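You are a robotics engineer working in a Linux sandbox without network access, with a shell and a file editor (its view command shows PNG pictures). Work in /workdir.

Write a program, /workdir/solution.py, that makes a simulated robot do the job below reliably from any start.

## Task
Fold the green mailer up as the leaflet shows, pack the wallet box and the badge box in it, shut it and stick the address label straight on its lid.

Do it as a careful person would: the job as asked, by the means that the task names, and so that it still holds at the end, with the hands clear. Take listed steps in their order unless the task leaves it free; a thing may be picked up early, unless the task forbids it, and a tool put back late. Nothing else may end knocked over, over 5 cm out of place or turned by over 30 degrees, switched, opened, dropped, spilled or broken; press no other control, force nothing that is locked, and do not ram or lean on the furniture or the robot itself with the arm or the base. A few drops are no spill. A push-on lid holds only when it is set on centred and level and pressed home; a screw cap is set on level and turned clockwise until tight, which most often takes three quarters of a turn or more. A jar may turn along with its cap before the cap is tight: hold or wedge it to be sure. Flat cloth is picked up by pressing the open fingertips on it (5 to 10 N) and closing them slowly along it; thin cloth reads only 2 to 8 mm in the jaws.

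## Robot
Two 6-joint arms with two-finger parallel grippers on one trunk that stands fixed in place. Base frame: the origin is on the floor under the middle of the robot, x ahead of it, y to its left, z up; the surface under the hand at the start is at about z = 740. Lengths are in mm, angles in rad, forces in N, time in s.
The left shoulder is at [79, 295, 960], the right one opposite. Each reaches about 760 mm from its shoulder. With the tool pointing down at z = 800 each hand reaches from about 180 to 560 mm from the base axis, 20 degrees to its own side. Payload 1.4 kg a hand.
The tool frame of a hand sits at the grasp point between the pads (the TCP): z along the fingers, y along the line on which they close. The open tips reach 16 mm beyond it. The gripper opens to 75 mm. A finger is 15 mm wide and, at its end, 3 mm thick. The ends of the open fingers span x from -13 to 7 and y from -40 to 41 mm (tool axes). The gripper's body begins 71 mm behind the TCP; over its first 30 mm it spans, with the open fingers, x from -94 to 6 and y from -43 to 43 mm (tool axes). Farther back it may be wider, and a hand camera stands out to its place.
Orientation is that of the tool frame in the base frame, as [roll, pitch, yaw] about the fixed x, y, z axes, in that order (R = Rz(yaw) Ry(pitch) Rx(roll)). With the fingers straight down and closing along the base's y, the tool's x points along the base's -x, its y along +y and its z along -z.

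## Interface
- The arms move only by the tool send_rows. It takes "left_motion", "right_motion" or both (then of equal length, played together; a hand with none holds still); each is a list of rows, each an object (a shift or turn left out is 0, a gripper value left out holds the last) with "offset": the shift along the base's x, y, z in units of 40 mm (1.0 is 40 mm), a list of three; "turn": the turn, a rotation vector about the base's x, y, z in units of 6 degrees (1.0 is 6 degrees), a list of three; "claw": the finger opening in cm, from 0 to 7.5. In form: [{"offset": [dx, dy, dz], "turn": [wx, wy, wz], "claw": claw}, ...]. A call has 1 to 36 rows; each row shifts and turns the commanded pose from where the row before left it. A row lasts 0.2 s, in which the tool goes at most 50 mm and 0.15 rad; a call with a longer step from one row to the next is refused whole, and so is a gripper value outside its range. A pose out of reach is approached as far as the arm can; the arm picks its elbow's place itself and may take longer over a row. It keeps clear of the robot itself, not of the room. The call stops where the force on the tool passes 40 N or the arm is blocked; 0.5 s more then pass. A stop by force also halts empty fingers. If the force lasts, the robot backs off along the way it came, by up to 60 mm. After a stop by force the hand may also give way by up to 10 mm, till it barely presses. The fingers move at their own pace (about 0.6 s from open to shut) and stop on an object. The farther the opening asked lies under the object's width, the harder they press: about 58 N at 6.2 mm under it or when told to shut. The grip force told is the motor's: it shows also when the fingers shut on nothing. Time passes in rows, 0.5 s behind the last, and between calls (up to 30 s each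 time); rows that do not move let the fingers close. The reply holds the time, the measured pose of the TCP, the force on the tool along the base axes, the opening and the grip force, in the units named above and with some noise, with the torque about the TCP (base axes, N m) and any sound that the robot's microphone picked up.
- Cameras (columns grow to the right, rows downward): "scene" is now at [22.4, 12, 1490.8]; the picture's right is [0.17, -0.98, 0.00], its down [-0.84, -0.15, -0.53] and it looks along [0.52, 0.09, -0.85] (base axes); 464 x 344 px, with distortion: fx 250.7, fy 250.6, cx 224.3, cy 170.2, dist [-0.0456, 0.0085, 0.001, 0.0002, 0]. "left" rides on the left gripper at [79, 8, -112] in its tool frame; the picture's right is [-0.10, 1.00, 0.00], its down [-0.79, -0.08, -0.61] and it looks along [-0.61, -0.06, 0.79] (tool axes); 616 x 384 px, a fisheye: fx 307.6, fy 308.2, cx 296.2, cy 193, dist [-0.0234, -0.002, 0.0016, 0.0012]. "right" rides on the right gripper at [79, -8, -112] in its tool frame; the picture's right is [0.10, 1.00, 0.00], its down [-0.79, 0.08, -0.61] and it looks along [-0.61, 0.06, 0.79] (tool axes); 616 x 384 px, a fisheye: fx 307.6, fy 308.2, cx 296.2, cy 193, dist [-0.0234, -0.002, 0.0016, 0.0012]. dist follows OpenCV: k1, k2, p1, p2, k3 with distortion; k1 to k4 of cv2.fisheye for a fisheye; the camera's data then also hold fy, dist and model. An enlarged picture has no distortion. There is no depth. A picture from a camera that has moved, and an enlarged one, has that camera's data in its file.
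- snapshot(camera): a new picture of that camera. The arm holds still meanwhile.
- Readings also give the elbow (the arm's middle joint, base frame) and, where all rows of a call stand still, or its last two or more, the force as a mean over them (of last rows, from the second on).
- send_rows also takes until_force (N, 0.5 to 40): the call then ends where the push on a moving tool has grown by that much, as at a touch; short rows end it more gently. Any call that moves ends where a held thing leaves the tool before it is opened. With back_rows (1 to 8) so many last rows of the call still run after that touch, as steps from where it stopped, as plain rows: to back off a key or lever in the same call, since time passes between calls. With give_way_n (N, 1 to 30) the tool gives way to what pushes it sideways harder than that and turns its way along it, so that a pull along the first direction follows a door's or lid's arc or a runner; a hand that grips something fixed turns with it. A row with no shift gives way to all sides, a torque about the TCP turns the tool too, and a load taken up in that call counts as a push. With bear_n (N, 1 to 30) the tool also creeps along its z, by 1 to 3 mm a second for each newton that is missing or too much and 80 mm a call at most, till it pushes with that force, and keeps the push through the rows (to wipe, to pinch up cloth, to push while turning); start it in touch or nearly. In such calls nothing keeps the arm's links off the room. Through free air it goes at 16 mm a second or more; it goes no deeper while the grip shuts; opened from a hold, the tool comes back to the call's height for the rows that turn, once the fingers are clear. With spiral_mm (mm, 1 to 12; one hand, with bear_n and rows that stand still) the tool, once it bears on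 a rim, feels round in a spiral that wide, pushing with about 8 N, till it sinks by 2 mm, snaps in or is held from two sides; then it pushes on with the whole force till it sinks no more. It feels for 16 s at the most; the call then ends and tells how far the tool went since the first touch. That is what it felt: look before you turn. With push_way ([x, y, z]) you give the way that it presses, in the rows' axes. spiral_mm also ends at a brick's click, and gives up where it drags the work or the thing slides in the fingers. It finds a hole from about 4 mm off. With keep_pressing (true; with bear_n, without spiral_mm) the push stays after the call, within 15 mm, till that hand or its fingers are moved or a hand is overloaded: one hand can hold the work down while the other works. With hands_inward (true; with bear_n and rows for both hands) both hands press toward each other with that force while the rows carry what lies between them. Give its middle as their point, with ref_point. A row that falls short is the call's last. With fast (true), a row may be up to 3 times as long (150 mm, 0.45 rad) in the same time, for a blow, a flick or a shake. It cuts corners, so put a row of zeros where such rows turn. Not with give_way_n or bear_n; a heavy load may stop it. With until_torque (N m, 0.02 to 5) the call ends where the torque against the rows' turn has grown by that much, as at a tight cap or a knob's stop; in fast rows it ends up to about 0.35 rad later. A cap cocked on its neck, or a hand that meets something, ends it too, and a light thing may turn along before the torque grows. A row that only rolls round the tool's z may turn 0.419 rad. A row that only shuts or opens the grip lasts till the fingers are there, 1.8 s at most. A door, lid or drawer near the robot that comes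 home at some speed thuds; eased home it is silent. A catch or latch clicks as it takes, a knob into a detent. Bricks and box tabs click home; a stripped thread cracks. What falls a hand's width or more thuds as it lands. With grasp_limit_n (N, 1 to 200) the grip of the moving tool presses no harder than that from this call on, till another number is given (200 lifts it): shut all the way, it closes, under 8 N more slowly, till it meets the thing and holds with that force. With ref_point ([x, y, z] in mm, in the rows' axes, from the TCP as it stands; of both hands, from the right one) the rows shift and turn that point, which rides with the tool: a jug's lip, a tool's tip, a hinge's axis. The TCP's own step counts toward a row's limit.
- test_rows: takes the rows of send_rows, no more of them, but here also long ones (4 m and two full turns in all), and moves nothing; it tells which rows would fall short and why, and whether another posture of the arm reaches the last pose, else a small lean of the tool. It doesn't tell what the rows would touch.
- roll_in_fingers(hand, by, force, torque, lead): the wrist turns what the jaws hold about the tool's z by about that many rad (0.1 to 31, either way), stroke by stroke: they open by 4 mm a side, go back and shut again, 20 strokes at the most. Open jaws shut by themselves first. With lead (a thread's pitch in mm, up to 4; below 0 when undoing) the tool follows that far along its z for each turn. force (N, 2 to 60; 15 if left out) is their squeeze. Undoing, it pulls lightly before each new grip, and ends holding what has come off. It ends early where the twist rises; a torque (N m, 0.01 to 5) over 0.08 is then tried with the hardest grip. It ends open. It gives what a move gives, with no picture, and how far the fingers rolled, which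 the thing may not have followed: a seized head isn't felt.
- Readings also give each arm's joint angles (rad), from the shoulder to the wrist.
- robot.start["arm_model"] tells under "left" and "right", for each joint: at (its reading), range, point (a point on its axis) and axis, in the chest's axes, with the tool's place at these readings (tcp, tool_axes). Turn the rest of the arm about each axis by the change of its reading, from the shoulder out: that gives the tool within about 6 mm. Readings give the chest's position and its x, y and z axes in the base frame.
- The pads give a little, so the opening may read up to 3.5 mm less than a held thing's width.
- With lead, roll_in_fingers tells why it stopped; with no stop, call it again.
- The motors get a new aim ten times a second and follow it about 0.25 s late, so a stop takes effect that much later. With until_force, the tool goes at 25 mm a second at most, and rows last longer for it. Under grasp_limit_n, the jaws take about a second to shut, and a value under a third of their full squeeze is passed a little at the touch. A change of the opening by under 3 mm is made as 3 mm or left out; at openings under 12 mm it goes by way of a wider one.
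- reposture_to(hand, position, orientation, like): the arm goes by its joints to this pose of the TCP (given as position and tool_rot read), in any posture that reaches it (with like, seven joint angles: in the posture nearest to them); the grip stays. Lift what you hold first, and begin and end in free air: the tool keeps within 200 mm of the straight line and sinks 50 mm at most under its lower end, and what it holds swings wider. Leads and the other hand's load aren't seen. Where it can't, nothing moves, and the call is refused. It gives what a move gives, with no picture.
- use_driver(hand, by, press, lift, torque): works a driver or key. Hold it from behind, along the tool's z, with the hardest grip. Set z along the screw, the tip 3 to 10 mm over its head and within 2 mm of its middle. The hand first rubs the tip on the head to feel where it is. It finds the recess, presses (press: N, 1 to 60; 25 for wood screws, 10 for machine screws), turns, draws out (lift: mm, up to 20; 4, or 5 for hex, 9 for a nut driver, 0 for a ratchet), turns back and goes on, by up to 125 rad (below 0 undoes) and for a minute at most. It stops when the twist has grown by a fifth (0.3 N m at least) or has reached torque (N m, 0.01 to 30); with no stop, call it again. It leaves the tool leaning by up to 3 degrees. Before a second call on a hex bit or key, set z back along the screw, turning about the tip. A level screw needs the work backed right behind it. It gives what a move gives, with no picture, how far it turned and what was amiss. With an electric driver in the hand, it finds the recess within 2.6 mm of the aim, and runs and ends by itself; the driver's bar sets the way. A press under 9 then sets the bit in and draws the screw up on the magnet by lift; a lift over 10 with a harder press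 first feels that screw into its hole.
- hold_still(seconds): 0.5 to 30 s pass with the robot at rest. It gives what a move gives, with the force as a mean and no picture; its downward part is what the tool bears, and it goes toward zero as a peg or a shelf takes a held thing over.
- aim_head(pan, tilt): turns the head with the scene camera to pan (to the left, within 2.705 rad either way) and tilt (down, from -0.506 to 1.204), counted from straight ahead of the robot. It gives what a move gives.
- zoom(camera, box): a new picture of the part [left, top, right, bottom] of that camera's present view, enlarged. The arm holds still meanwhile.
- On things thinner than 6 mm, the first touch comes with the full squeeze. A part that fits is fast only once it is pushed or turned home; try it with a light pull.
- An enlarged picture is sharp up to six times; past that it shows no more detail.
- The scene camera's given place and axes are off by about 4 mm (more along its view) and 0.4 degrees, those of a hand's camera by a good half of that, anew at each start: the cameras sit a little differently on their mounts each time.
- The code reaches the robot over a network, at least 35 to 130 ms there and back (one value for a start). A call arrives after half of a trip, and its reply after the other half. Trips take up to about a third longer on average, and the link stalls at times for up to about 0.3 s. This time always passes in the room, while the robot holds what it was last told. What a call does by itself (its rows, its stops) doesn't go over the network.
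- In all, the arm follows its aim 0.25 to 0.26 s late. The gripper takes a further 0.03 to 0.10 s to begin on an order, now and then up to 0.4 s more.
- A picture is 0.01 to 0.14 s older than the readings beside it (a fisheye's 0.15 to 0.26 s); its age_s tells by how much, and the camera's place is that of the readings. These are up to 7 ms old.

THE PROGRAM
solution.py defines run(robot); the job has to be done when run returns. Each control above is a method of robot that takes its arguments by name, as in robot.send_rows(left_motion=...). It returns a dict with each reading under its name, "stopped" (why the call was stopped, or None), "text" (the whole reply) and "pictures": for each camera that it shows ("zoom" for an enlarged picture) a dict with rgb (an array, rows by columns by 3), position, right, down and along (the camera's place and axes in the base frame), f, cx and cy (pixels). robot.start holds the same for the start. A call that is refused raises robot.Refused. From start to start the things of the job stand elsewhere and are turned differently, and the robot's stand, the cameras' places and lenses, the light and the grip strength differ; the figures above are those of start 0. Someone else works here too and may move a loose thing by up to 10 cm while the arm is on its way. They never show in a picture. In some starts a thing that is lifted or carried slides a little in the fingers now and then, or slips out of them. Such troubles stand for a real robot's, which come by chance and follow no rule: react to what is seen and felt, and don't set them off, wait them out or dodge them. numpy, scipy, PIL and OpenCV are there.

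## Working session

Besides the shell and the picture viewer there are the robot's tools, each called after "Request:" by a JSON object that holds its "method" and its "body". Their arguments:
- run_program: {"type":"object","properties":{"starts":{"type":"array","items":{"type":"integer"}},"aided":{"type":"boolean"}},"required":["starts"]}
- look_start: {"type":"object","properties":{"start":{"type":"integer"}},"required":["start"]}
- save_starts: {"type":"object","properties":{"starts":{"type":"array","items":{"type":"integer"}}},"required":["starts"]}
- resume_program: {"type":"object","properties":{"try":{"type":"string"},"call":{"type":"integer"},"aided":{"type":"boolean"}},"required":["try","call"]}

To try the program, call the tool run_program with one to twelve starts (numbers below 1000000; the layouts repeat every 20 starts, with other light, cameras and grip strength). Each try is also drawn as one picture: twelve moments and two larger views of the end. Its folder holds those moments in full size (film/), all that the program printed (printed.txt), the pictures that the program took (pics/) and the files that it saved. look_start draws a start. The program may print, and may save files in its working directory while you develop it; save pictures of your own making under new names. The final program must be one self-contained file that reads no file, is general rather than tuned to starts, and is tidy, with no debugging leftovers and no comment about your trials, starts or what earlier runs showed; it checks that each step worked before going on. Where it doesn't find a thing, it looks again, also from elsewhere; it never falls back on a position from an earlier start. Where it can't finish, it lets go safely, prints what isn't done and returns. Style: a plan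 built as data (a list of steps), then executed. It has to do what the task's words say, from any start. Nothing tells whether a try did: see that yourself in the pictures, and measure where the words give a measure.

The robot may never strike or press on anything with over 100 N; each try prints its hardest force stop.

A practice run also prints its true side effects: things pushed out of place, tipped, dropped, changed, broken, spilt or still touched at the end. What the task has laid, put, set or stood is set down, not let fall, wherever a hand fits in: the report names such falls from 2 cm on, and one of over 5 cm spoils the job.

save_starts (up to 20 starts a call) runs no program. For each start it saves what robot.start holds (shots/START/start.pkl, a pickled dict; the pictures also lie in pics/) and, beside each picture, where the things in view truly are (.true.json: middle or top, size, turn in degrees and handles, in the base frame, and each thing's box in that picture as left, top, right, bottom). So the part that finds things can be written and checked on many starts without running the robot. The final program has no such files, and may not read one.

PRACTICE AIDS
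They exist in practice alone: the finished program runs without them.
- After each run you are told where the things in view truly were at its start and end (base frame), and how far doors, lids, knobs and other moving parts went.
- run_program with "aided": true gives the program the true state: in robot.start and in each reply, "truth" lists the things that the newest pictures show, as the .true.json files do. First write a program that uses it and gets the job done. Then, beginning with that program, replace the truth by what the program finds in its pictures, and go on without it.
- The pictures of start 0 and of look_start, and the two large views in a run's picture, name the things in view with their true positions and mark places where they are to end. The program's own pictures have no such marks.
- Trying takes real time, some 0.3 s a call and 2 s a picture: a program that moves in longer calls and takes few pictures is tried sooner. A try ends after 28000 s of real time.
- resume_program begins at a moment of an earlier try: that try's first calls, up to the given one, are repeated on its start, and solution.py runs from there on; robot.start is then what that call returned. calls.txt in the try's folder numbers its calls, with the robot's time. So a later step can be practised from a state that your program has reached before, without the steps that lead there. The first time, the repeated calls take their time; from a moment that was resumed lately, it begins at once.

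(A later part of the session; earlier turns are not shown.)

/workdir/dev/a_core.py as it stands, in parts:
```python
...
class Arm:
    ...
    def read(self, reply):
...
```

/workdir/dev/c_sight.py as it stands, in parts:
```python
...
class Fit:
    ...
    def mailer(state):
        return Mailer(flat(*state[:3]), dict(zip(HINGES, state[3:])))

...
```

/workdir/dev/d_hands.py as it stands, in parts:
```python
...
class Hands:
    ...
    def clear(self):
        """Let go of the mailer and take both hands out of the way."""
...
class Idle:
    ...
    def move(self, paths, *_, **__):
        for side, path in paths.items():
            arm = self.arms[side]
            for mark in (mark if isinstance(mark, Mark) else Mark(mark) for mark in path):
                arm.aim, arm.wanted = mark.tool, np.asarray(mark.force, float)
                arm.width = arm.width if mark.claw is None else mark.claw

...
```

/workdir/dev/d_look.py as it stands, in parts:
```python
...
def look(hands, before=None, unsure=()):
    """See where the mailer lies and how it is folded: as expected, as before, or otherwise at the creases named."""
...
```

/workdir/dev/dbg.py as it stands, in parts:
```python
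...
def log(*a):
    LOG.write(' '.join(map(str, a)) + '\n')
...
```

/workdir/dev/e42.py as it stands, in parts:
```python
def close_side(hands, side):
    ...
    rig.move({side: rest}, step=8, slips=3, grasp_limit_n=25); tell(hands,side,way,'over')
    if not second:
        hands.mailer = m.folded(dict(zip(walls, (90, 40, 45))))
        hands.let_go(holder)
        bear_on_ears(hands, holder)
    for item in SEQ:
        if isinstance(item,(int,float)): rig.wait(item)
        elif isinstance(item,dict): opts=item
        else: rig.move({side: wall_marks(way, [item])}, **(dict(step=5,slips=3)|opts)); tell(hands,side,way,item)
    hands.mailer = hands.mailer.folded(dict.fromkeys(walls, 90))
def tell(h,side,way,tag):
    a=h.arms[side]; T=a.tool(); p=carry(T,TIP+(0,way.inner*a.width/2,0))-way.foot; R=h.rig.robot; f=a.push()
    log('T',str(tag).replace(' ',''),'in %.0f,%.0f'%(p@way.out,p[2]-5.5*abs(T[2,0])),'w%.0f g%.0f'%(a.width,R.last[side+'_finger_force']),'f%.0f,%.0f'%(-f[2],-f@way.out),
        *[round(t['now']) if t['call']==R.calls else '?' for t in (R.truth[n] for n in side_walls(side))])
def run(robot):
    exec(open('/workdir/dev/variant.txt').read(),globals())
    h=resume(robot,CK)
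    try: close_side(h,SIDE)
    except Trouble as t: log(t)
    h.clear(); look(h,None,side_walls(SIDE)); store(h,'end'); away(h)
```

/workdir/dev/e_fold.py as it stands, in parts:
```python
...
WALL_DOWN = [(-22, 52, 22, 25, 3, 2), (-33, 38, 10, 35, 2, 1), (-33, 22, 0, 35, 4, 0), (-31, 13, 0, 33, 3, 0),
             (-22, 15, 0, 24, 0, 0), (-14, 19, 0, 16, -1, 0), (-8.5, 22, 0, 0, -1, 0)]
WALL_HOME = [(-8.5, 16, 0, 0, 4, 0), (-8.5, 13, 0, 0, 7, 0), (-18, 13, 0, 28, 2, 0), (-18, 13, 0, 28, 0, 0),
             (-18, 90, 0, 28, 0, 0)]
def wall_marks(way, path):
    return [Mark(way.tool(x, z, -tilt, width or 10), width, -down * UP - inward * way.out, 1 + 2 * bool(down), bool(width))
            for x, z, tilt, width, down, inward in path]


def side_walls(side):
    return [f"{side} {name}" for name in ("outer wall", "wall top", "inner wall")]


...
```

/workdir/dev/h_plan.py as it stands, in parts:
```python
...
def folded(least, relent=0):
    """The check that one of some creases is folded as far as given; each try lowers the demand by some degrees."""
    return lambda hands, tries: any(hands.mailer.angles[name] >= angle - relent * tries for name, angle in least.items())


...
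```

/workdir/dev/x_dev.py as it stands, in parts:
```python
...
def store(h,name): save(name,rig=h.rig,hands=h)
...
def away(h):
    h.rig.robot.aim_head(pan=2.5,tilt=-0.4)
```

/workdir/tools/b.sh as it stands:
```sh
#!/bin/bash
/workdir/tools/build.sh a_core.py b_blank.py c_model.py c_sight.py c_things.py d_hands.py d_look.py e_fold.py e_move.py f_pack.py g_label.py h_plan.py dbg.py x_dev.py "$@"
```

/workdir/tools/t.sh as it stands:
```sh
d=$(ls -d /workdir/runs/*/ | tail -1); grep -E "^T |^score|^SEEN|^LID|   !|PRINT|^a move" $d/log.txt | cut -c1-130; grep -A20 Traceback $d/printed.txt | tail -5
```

Request:
{"method": "resume_program", "body": {"try": "091_start5", "call": 258, "aided": true}}

```text
start 5: the program ran to its end; ended at 955 s after 38 calls; force stops 0; side effects: none; picture: runs/092_start5/film.png
truly, at the start (base frame, mm): green mailer middle [334.0, 62.0, 741.0], turned -57.0 degrees; wallet box middle [323.0, 293.0, 749.0], turned 141.0 degrees; green mailer inside top [338.0, 64.0, 743.0], turned -57.0 degrees; badge box middle [627.0, 306.0, 748.0], turned -71.0 degrees; address label middle [329.0, -351.0, 815.0], turned -79.0 degrees; green mailer left back ear middle [346.0, 191.0, 741.0], turned to 0.0 degrees (shut 90.0, open 0.0); green mailer left lid wing middle [420.0, 227.0, 741.0], turned to 0.0 degrees (shut 90.0, open 0.0); green mailer left outer wall middle [274.0, 158.0, 741.0], turned to -0.0 degrees (shut 90.0, open 0.0); green mailer left wall top middle [256.0, 185.0, 741.0], turned to -0.0 degrees (shut 90.0, open 0.0); green mailer back wall middle [403.0, 106.0, 741.0], turned to -0.0 degrees (shut 90.0, open 0.0); green mailer left inner wall middle [239.0, 212.0, 741.0], turned to -0.0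 degrees (shut 90.0, open 0.0); green mailer right front ear middle [322.0, -67.0, 741.0], turned to -0.0 degrees (shut 90.0, open 0.0); green mailer front wall middle [266.0, 19.0, 741.0], turned to 0.0 degrees (shut 90.0, open 0.0); green mailer lid middle [470.0, 149.0, 741.0], turned to -0.0 degrees (shut 90.0, open 0.0); green mailer right outer wall middle [395.0, -33.0, 741.0], turned to -0.0 degrees (shut 90.0, open 0.0); green mailer left front ear middle [212.0, 106.0, 741.0], turned to -0.0 degrees (shut 90.0, open 0.0)
truly, at the end (base frame, mm): green mailer middle [376.0, -1.0, 741.0], turned -88.0 degrees; wallet box middle [321.0, 396.0, 749.0], turned 142.0 degrees; green mailer inside top [380.0, -1.0, 743.0], turned -88.0 degrees; badge box middle [501.0, 394.0, 748.0], turned -72.0 degrees; address label middle [329.0, -351.0, 815.0], turned -79.0 degrees; label feeder middle [369.0, -343.0, 777.0], turned -79.0 degrees; green mailer right inner wall middle [383.0, -179.0, 743.0], turned to 0.3 degrees (shut 90.0, open 0.0); green mailer right wall top middle [382.0, -147.0, 742.0], turned to 0.1 degrees (shut 90.0, open 0.0); hanger bar middle [425.0, -746.0, 746.0], turned 180.0 degrees; green mailer right lid wing middle [435.0, -92.0, 851.0], turned to 0.0 degrees (shut 90.0, open 0.0); green mailer left lid wing middle [430.0, 95.0, 850.0], turned to -7.6 degrees (shut 90.0, open 0.0); green mailer right front ear middle [347.0, -93.0, 770.0], turned to 60.7 degrees (shut 90.0, open 0.0); green mailer right outer wall middle [380.0, -114.0, 742.0], turned to 0.6 degrees (shut 90.0, open 0.0); green mailer left wall top middle [372.0, 79.0, 801.0], turned to 83.1 degrees (shut 90.0, open 0.0); green mailer right back ear middle [412.0, -90.0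, 770.0], turned to 60.9 degrees (shut 90.0, open 0.0); green mailer left front ear middle [343.0, 78.0, 770.0], turned to 89.4 degrees (shut 90.0, open 0.0)
truly, parts that move: green mailer left back ear turns from 90 (shut) to 0 (open) degrees: 0 at the start, -5.4 to 127.5 on the way, 89.4 at the end; green mailer left lid wing turns from 90 (shut) to 0 (open) degrees: 0 at the start, -30.6 to 48.5 on the way, -7.6 at the end; green mailer left outer wall turns from 90 (shut) to 0 (open) degrees: -0 at the start, -0.2 to 93.7 on the way, 89.6 at the end; green mailer left wall top turns from 90 (shut) to 0 (open) degrees: -0 at the start, -0.6 to 94 on the way, 83.1 at the end; green mailer back wall turns from 90 (shut) to 0 (open) degrees: -0 at the start, -0 to 88.2 on the way, 88.2 at the end; green mailer left inner wall turns from 90 (shut) to 0 (open) degrees: -0 at the start, -0.1 to 109.3 on the way, 96.2 at the end; green mailer right front ear turns from 90 (shut) to 0 (open) degrees: -0 at the start, -30.5 to 128.2 on the way, 60.7 at the end; green mailer front wall turns from 90 (shut) to 0 (open) degrees: 0 at the start, 0 to 139.4 on the way, 89.5 at the end
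```

```bash
cd /workdir; tools/t.sh
```

```text
score 0.6688852310180664 lean 10.0 strongest 39.075561970728316
T over in -36,65 w58 g0 f2,1 94 39 48
T (-14,70,38,20,3,2) in -24,73 w35 g1 f0,0 87 37 40
T (-12.5,64,35,17,8,3) in -15,65 w18 g4 f8,2 90 45 44
   ! 269 ['stopped in row 3 (left hand): the held thing left the tool; the commanded pose is now the measured one']
T (-12.5,59,32,16.5,10,4) in -17,57 w16 g5 f8,2 90 80 42
T (-22,52,22,25,3,2) in -24,46 w24 g2 f0,-0 88 94 42
T (-33,38,10,35,2,1) in -36,32 w34 g0 f0,-0 88 93 46
T (-33,22,0,35,4,0) in -33,11 w34 g0 f-0,-0 89 94 64
T (-31,13,0,33,3,0) in -33,4 w34 g0 f1,-0 89 93 66
T (-22,15,0,24,0,0) in -24,3 w23 g4 f-6,-0 89 83 84
   ! 277 ['stopped in row 3 (left hand): the held thing left the tool; the commanded pose is now the measured one']
T (-14,19,0,16,-1,0) in -16,16 w15 g1 f-2,-0 89 72 102
T (-8.5,22,0,0,-1,0) in -9,15 w9 g39 f-4,-1 90 71 109
T (-8.5,26,0,0,-1,0) in -7,16 w9 g40 f-6,-1 90 71 109
T (-11,26,0,14,0,0) in -11,19 w14 g0 f-3,-0 90 76 103
T (-8.5,26,0,0,0,0) in -8,21 w10 g20 f-3,-0 90 77 103
T (-8.5,26,0,0,1,0) in -8,21 w10 g19 f-2,-0 90 77 103
   ! 284 ['heard: click']
T (-8.5,16,0,0,12,0) in -6,8 w9 g15 f9,0 90 81 100
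T (-8.5,8,0,0,22,0) in -6,4 w9 g17 f21,1 90 81 99
T (-18,10,0,28,2,0) in -8,2 w28 g0 f-0,1 90 83 96
T (-18,90,0,28,0,0) in -14,86 w28 g0 f-2,0 90 83 96
SEEN FW=89? BW=87? LFE=78(89) LOW=90? LWT=81 LIW=95? RFE=61 RBE=62 [374.  -4.] -88 [376.0, -1.0, 741.0] -88.0 fit 6
```

```bash
cd /workdir && cat > dev/variant.txt <<'E'
CK,SIDE='091_start5/258','left'
SEQ=[{},(-30,50,30,40,2,0),(-20,48,25,20,2,0),(-10,48,20,10,2,0),4,dict(grasp_limit_n=45),*WALL_DOWN[1:],dict(grasp_limit_n=14),(-11,30,0,14,0,0),(-8.5,30,0,0,0,0),(-8.5,30,0,0,1,0),(-8.5,20,0,0,12,0),(-8.5,10,0,0,22,0),3,(-18,10,0,28,2,0),(-18,90,0,28,0,0)]
E
```

```text
(no output)
```

Request:
{"method": "resume_program", "body": {"try": "091_start5", "call": 258, "aided": true}}

```text
start 5: the program ran to its end; ended at 944 s after 31 calls; force stops 0; side effects: none; picture: runs/093_start5/film.png
truly, at the start (base frame, mm): green mailer middle [334.0, 62.0, 741.0], turned -57.0 degrees; wallet box middle [323.0, 293.0, 749.0], turned 141.0 degrees; green mailer inside top [338.0, 64.0, 743.0], turned -57.0 degrees; badge box middle [627.0, 306.0, 748.0], turned -71.0 degrees; address label middle [329.0, -351.0, 815.0], turned -79.0 degrees; green mailer left back ear middle [346.0, 191.0, 741.0], turned to 0.0 degrees (shut 90.0, open 0.0); green mailer left lid wing middle [420.0, 227.0, 741.0], turned to 0.0 degrees (shut 90.0, open 0.0); green mailer left outer wall middle [274.0, 158.0, 741.0], turned to -0.0 degrees (shut 90.0, open 0.0); green mailer left wall top middle [256.0, 185.0, 741.0], turned to -0.0 degrees (shut 90.0, open 0.0); green mailer back wall middle [403.0, 106.0, 741.0], turned to -0.0 degrees (shut 90.0, open 0.0); green mailer left inner wall middle [239.0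, 212.0, 741.0], turned to -0.0 degrees (shut 90.0, open 0.0); green mailer right front ear middle [322.0, -67.0, 741.0], turned to -0.0 degrees (shut 90.0, open 0.0); green mailer front wall middle [266.0, 19.0, 741.0], turned to 0.0 degrees (shut 90.0, open 0.0); green mailer lid middle [470.0, 149.0, 741.0], turned to -0.0 degrees (shut 90.0, open 0.0); green mailer right outer wall middle [395.0, -33.0, 741.0], turned to -0.0 degrees (shut 90.0, open 0.0); green mailer left front ear middle [212.0, 106.0, 741.0], turned to -0.0 degrees (shut 90.0, open 0.0)
truly, at the end (base frame, mm): green mailer middle [376.0, -4.0, 741.0], turned -90.0 degrees; wallet box middle [321.0, 396.0, 749.0], turned 142.0 degrees; green mailer inside top [380.0, -4.0, 743.0], turned -90.0 degrees; badge box middle [501.0, 394.0, 748.0], turned -72.0 degrees; address label middle [329.0, -351.0, 815.0], turned -79.0 degrees; label feeder middle [369.0, -343.0, 777.0], turned -79.0 degrees; green mailer right inner wall middle [376.0, -181.0, 743.0], turned to 0.3 degrees (shut 90.0, open 0.0); green mailer right wall top middle [376.0, -149.0, 742.0], turned to 0.1 degrees (shut 90.0, open 0.0); green mailer left wall top middle [376.0, 116.0, 791.0], turned to 40.5 degrees (shut 90.0, open 0.0); green mailer right lid wing middle [448.0, -97.0, 849.0], turned to 0.0 degrees (shut 90.0, open 0.0); hanger bar middle [425.0, -746.0, 746.0], turned 180.0 degrees; green mailer left inner wall middle [376.0, 89.0, 805.0], turned to 66.8 degrees (shut 90.0, open 0.0); green mailer right front ear middle [343.0, -89.0, 772.0], turned to 75.6 degrees (shut 90.0, open 0.0); green mailer right outer wall middle [376.0, -117.0, 742.0], turned to 0.7 degrees (shut 90.0, open 0.0); green mailer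 left lid wing middle [451.0, 90.0, 848.0], turned to -6.8 degrees (shut 90.0, open 0.0); green mailer left outer wall middle [376.0, 98.0, 765.0], turned to 51.7 degrees (shut 90.0, open 0.0)
truly, parts that move: green mailer left back ear turns from 90 (shut) to 0 (open) degrees: 0 at the start, 0 to 101.5 on the way, 80.5 at the end; green mailer left lid wing turns from 90 (shut) to 0 (open) degrees: 0 at the start, -6.8 to 0 on the way, -6.8 at the end; green mailer left outer wall turns from 90 (shut) to 0 (open) degrees: -0 at the start, -0 to 93.7 on the way, 51.7 at the end; green mailer left wall top turns from 90 (shut) to 0 (open) degrees: -0 at the start, -0.3 to 71.7 on the way, 40.5 at the end; green mailer back wall turns from 90 (shut) to 0 (open) degrees: -0 at the start, -0 to 82.2 on the way, 80.1 at the end; green mailer left inner wall turns from 90 (shut) to 0 (open) degrees: -0 at the start, -0 to 113 on the way, 66.8 at the end; green mailer right front ear turns from 90 (shut) to 0 (open) degrees: -0 at the start, -0 to 81.6 on the way, 75.6 at the end; green mailer front wall turns from 90 (shut) to 0 (open) degrees: 0 at the start, 0 to 91.7 on the way, 82.8 at the end
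```

```bash
cd /workdir; tools/t.sh
```

```text
score 0.6688852310180664 lean 10.0 strongest 39.075561970728316
T over in -35,65 w58 g0 f3,1 94 39 48
T (-30,50,30,40,2,0) in -33,51 w40 g2 f2,1 88 65 53
T (-20,48,25,20,2,0) in -17,43 w20 g3 f-1,-0 88 72 84
T (-10,48,20,10,2,0) in -13,42 w16 g22 f-2,-1 89 72 93
T (-33,38,10,35,2,1) in -30,36 w35 g0 f1,1 86 59 79
T (-33,22,0,35,4,0) in -30,17 w35 g0 f2,-0 88 63 90
T (-31,13,0,33,3,0) in -28,11 w32 g1 f3,0 89 66 90
T (-22,15,0,24,0,0) in -20,10 w24 g2 f-2,0 89 67 98
T (-14,19,0,16,-1,0) in -12,17 w15 g1 f-2,-0 90 67 106
T (-8.5,22,0,0,-1,0) in -5,17 w9 g41 f-3,-0 90 68 112
T (-11,30,0,14,0,0) in -9,20 w15 g0 f-5,-0 90 66 110
T (-8.5,30,0,0,0,0) in -5,25 w9 g9 f-2,-0 90 67 113
T (-8.5,30,0,0,1,0) in -5,25 w9 g10 f-1,-0 90 67 113
T (-8.5,20,0,0,12,0) in -4,15 w9 g9 f10,0 90 67 113
T (-8.5,10,0,0,22,0) in -3,0 w9 g10 f18,0 90 68 112
T (-18,10,0,28,2,0) in -5,3 w28 g0 f1,1 90 67 112
T (-18,90,0,28,0,0) in -16,87 w28 g0 f-1,-0 52 40 67
SEEN FW=82? BW=78? LBE=44? LOW=52 LWT=118(40) LIW=99(67) [374.  -6.] -91 [376.0, -4.0, 741.0] -90.0 fit 9
```

```bash
cd /workdir && python3 - <<'E'
s=open('dev/e42.py').read()
s=s.replace('''    try: close_side(h,SIDE)
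    except Trouble as t: log(t)
    h.clear(); look(h,None,side_walls(SIDE)); store(h,'end'); away(h)''','''    for seq in SEQS:
        globals()['SEQ']=seq
        try: close_side(h,SIDE)
        except Trouble as t: log(t)
        h.clear(); look(h,None,side_walls(SIDE)[:1]); h.mailer=h.mailer.folded(dict(zip(side_walls(SIDE)[1:],(40,67))))
    store(h,'end'); away(h)''')
s=s.replace("        else: rig.move({side: wall_marks(way, [item])}","        elif isinstance(item,list): rig.move({side: wall_marks(way, item)}, **(dict(step=5,slips=3)|opts)); tell(hands,side,way,item[-1])\n        else: rig.move({side: wall_marks(way, [item])}")
open('dev/e42.py','w').write(s)
E
cat > dev/variant.txt <<'E'
CK,SIDE='091_start5/258','left'
BAD=[{},(-14,68,32,16,3,2),(-9,50,25,11,6,2),4,dict(grasp_limit_n=45),WALL_DOWN,4,WALL_HOME]
IRON=[dict(grasp_limit_n=45),(-30,76,45,45,1,3),(-15,70,55,27,1,3),(-15,62,55,27,15,3),(-20,56,55,36,16,3),(-26,50,55,46,16,3),7,(-30,50,35,40,3,2),WALL_DOWN[1:],
 dict(grasp_limit_n=14),(-11,26,0,14,0,0),(-8.5,26,0,0,0,0),(-8.5,26,0,0,1,0),(-8.5,16,0,0,12,0),(-8.5,10,0,0,16,0),[(-18,13,0,28,2,0),(-18,90,0,28,0,0)]]
SEQS=[BAD,IRON]
E
tools/b.sh e42.py
```

```text
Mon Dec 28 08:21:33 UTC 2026
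```

Request:
{"method": "resume_program", "body": {"try": "091_start5", "call": 258, "aided": true}}

```text
start 5: the program crashed; ended at 1055 s after 53 calls; force stops 0; side effects: order box right inner is still touched; order box left side is still touched; order box left inner is still touched; picture: runs/094_start5/film.png
truly, at the start (base frame, mm): green mailer middle [334.0, 62.0, 741.0], turned -57.0 degrees; wallet box middle [323.0, 293.0, 749.0], turned 141.0 degrees; green mailer inside top [338.0, 64.0, 743.0], turned -57.0 degrees; badge box middle [627.0, 306.0, 748.0], turned -71.0 degrees; address label middle [329.0, -351.0, 815.0], turned -79.0 degrees; green mailer left back ear middle [346.0, 191.0, 741.0], turned to 0.0 degrees (shut 90.0, open 0.0); green mailer left lid wing middle [420.0, 227.0, 741.0], turned to 0.0 degrees (shut 90.0, open 0.0); green mailer left outer wall middle [274.0, 158.0, 741.0], turned to -0.0 degrees (shut 90.0, open 0.0); green mailer left wall top middle [256.0, 185.0, 741.0], turned to -0.0 degrees (shut 90.0, open 0.0); green mailer back wall middle [403.0, 106.0, 741.0], turned to -0.0 degrees (shut 90.0, open 0.0); green mailer left inner wall middle [239.0, 212.0, 741.0], turned to -0.0 degrees (shut 90.0, open 0.0); green mailer right front ear middle [322.0, -67.0, 741.0], turned to -0.0 degrees (shut 90.0, open 0.0); green mailer front wall middle [266.0, 19.0, 741.0], turned to 0.0 degrees (shut 90.0, open 0.0); green mailer lid middle [470.0, 149.0, 741.0], turned to -0.0 degrees (shut 90.0, open 0.0); green mailer right outer wall middle [395.0, -33.0, 741.0], turned to -0.0 degrees (shut 90.0, open 0.0); green mailer left front ear middle [212.0, 106.0, 741.0], turned to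 -0.0 degrees (shut 90.0, open 0.0)
truly, at the end (base frame, mm): green mailer middle [218.0, 383.0, 911.0], turned -112.0 degrees; wallet box middle [321.0, 396.0, 749.0], turned 142.0 degrees; green mailer inside top [221.0, 382.0, 908.0], turned -112.0 degrees; badge box middle [501.0, 394.0, 748.0], turned -72.0 degrees; address label middle [329.0, -351.0, 815.0], turned -79.0 degrees; green mailer left front ear middle [257.0, 442.0, 975.0], turned to 86.5 degrees (shut 90.0, open 0.0); green mailer left inner wall middle [281.0, 456.0, 946.0], turned to 154.8 degrees (shut 90.0, open 0.0); green mailer left outer wall middle [275.0, 458.0, 943.0], turned to 64.3 degrees (shut 90.0, open 0.0); green mailer left wall top middle [303.0, 457.0, 959.0], turned to 25.1 degrees (shut 90.0, open 0.0); green mailer left back ear middle [295.0, 443.0, 907.0], turned to 85.1 degrees (shut 90.0, open 0.0); green mailer front wall middle [212.0, 370.0, 975.0], turned to 75.3 degrees (shut 90.0, open 0.0); green mailer back wall middle [270.0, 372.0, 868.0], turned to 68.4 degrees (shut 90.0, open 0.0); green mailer left lid wing middle [377.0, 425.0, 892.0], turned to -4.5 degrees (shut 90.0, open 0.0); green mailer lid middle [342.0, 341.0, 873.0], turned to -0.6 degrees (shut 90.0, open 0.0); green mailer right front ear middle [194.0, 291.0, 939.0], turned to 75.2 degrees (shut 90.0, open 0.0); green mailer right back ear middle [233.0, 292.0, 871.0], turned to 75.3 degrees (shut 90.0, open 0.0)
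truly, parts that move: green mailer left back ear turns from 90 (shut) to 0 (open) degrees: 0 at the start, 0 to 100.5 on the way, 85.1 at the end; green mailer left lid wing turns from 90 (shut) to 0 (open) degrees: 0 at the start, -4.5 to 0 on the way, -4.5 at the end; green mailer left outer wall turns from 90 (shut) to 0 (open) degrees: -0 at the start, -0 to 93.3 on the way, 64.3 at the end; green mailer left wall top turns from 90 (shut) to 0 (open) degrees: -0 at the start, -25 to 57.4 on the way, 25.1 at the end; green mailer back wall turns from 90 (shut) to 0 (open) degrees: -0 at the start, -0 to 88.8 on the way, 68.4 at the end; green mailer left inner wall turns from 90 (shut) to 0 (open) degrees: -0 at the start, -0 to 155.3 on the way, 154.8 at the end; green mailer right front ear turns from 90 (shut) to 0 (open) degrees: -0 at the start, -0 to 91.9 on the way, 75.2 at the end; green mailer front wall turns from 90 (shut) to 0 (open) degrees: 0 at the start, 0 to 91.9 on the way, 75.3 at the end
Traceback (most recent call last):
  File "solution.py", line 2551, in run
    h.clear(); look(h,None,side_walls(SIDE)[:1]); h.mailer=h.mailer.folded(dict(zip(side_walls(SIDE)[1:],(40,67))))
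               ~~~~^^^^^^^^^^^^^^^^^^^^^^^^^^^^^
  File "solution.py", line 2429, in g
    try: f(h,*a)
         ~^^^^^^
  File "solution.py", line 1388, in look
    hands.mailer = finder(hands.rig.scene, 8, [(0, 0, 0)]) or search(hands, "green mailer", finder)
                                                              ~~~~~~^^^^^^^^^^^^^^^^^^^^^^^^^^^^^^^
  File "solution.py", line 1313, in search
    raise Trouble(f"the {name} isn't to be seen")
sol.Trouble: the green mailer isn't to be seen
```

```bash
cd /workdir; tools/t.sh
```

```text
score 0.6688852310180664 lean 10.0 strongest 39.075561970728316
T over in -35,66 w58 g0 f3,1 93 38 49
T (-14,68,32,16,3,2) in -26,71 w31 g1 f0,0 90 36 42
T (-9,50,25,11,6,2) in -15,62 w16 g20 f11,3 90 47 58
T (-8.5,22,0,0,-1,0) in -9,16 w8 g42 f-4,-0 90 56 123
T (-18,90,0,28,0,0) in -18,88 w28 g0 f-2,-0 52 32 71
SEEN FW=82? BW=78? LFE=71? LBE=62? LOW=52 LWT=75(32) LIW=78(71) ROW=-1 [371. -10.] -90 [373.0, -9.0, 741.0] -89.0 fit 12
score 0.6381731669108073 lean 40.0 strongest 10.790590792795557
T over in -35,63 w58 g0 f1,-0 67 34 80
T (-30,76,45,45,1,3) in -19,61 w50 g42 f2,8 57 -23 139
T (-15,70,55,27,1,3) in -10,61 w48 g42 f0,6 45 -25 144
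   ! 287 ["left hand out of reach, approached as far as the arm can: row 3 (row 3: the arm would meet the robot's body; short by 2
a move went out of reach, approached as far as the arm can: row 3 (row 3: the arm would meet the robot's body; short by 24.0 mm an
   ! 291 ['stopped in row 15 (left hand): the held thing left the tool; the commanded pose is now the measured one']
SEEN FW=92(75) BW=92(68) LFE=71(86) LBE=62(85) LOW=90(64) LWT=40(25) LIW=45(155) RFE=84(75) RBE=84(75) [371. -10.] -90 [218.0, 383
    hands.mailer = finder(hands.rig.scene, 8, [(0, 0, 0)]) or search(hands, "green mailer", finder)
                                                              ~~~~~~^^^^^^^^^^^^^^^^^^^^^^^^^^^^^^^
  File "solution.py", line 1313, in search
    raise Trouble(f"the {name} isn't to be seen")
sol.Trouble: the green mailer isn't to be seen
```

```bash
cd /workdir; ls; wc -l dev/*.py | tail -80; cat tools/b.sh tools/build.sh tools/s.sh tools/t.sh
```

```text
__pycache__
dev
pics
runs
shots
solution.py
start0
tools
   466 dev/a_core.py
   378 dev/a_core_v1.py
   155 dev/b_blank.py
   200 dev/c_model.py
   142 dev/c_sight.py
    88 dev/c_things.py
    42 dev/cal_dev.py
   208 dev/d_hands.py
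   198 dev/d_look.py
    50 dev/dbg.py
    24 dev/e1.py
    33 dev/e10.py
    37 dev/e11.py
    14 dev/e12.py
    40 dev/e13.py
    29 dev/e14.py
     7 dev/e15.py
     8 dev/e16.py
    25 dev/e17.py
     9 dev/e18.py
    20 dev/e19.py
    34 dev/e2.py
    13 dev/e20.py
    17 dev/e21.py
     8 dev/e22.py
     3 dev/e23.py
    25 dev/e24.py
    12 dev/e25.py
    11 dev/e26.py
    25 dev/e27.py
    19 dev/e28.py
    11 dev/e29.py
    27 dev/e3.py
     5 dev/e30.py
    10 dev/e31.py
     7 dev/e32.py
     5 dev/e33.py
    15 dev/e34.py
    16 dev/e35.py
    19 dev/e36.py
    22 dev/e37.py
    23 dev/e38.py
    51 dev/e4.py
     1 dev/e40.py
    42 dev/e41.py
    49 dev/e42.py
    30 dev/e5.py
    36 dev/e6.py
    34 dev/e7.py
    25 dev/e8.py
    24 dev/e9.py
   335 dev/e_fold.py
   105 dev/e_move.py
   197 dev/f_pack.py
   119 dev/g_label.py
   120 dev/h_plan.py
    29 dev/kin0.py
    55 dev/lib0.py
    66 dev/old_bear.py
    13 dev/old_clamp.py
   120 dev/x_dev.py
    27 dev/x_help.py
  3978 total
#!/bin/bash
/workdir/tools/build.sh a_core.py b_blank.py c_model.py c_sight.py c_things.py d_hands.py d_look.py e_fold.py e_move.py f_pack.py g_label.py h_plan.py dbg.py x_dev.py "$@"
#!/bin/bash
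cd /workdir/dev; cat "$@" > ../solution.py; cd ..; python3 -m py_compile solution.py && date
#!/bin/bash
# summary of runs: tools/s.sh 087 [starts]
r=$1; shift
for d in $( [ $# -gt 0 ] && for s in "$@"; do echo /workdir/runs/${r}_start$s; done || ls -d /workdir/runs/${r}_start* ); do echo "#### $(basename $d)"
grep -E "${G:-^==|^SEEN|^LID|PRINT|DRAG|^AT|  IN|edges|   !}" $d/log.txt | sed -e 's/  */ /g' -e 's/\[ /[/g' -e 's/\.0\b//g' -e 's/\.\([] ]\)/\1/g' -e 's/ the / /g' -e 's/ cpu[0-9]*//' | cut -c1-${W:-150} | tail -${T:-400}; grep -A8 Traceback $d/log.txt >/dev/null && grep -B7 'PRINT CRASH' $d/log.txt | grep -v '[~^][~^]'; done
d=$(ls -d /workdir/runs/*/ | tail -1); grep -E "^T |^score|^SEEN|^LID|   !|PRINT|^a move" $d/log.txt | cut -c1-130; grep -A20 Traceback $d/printed.txt | tail -5
```

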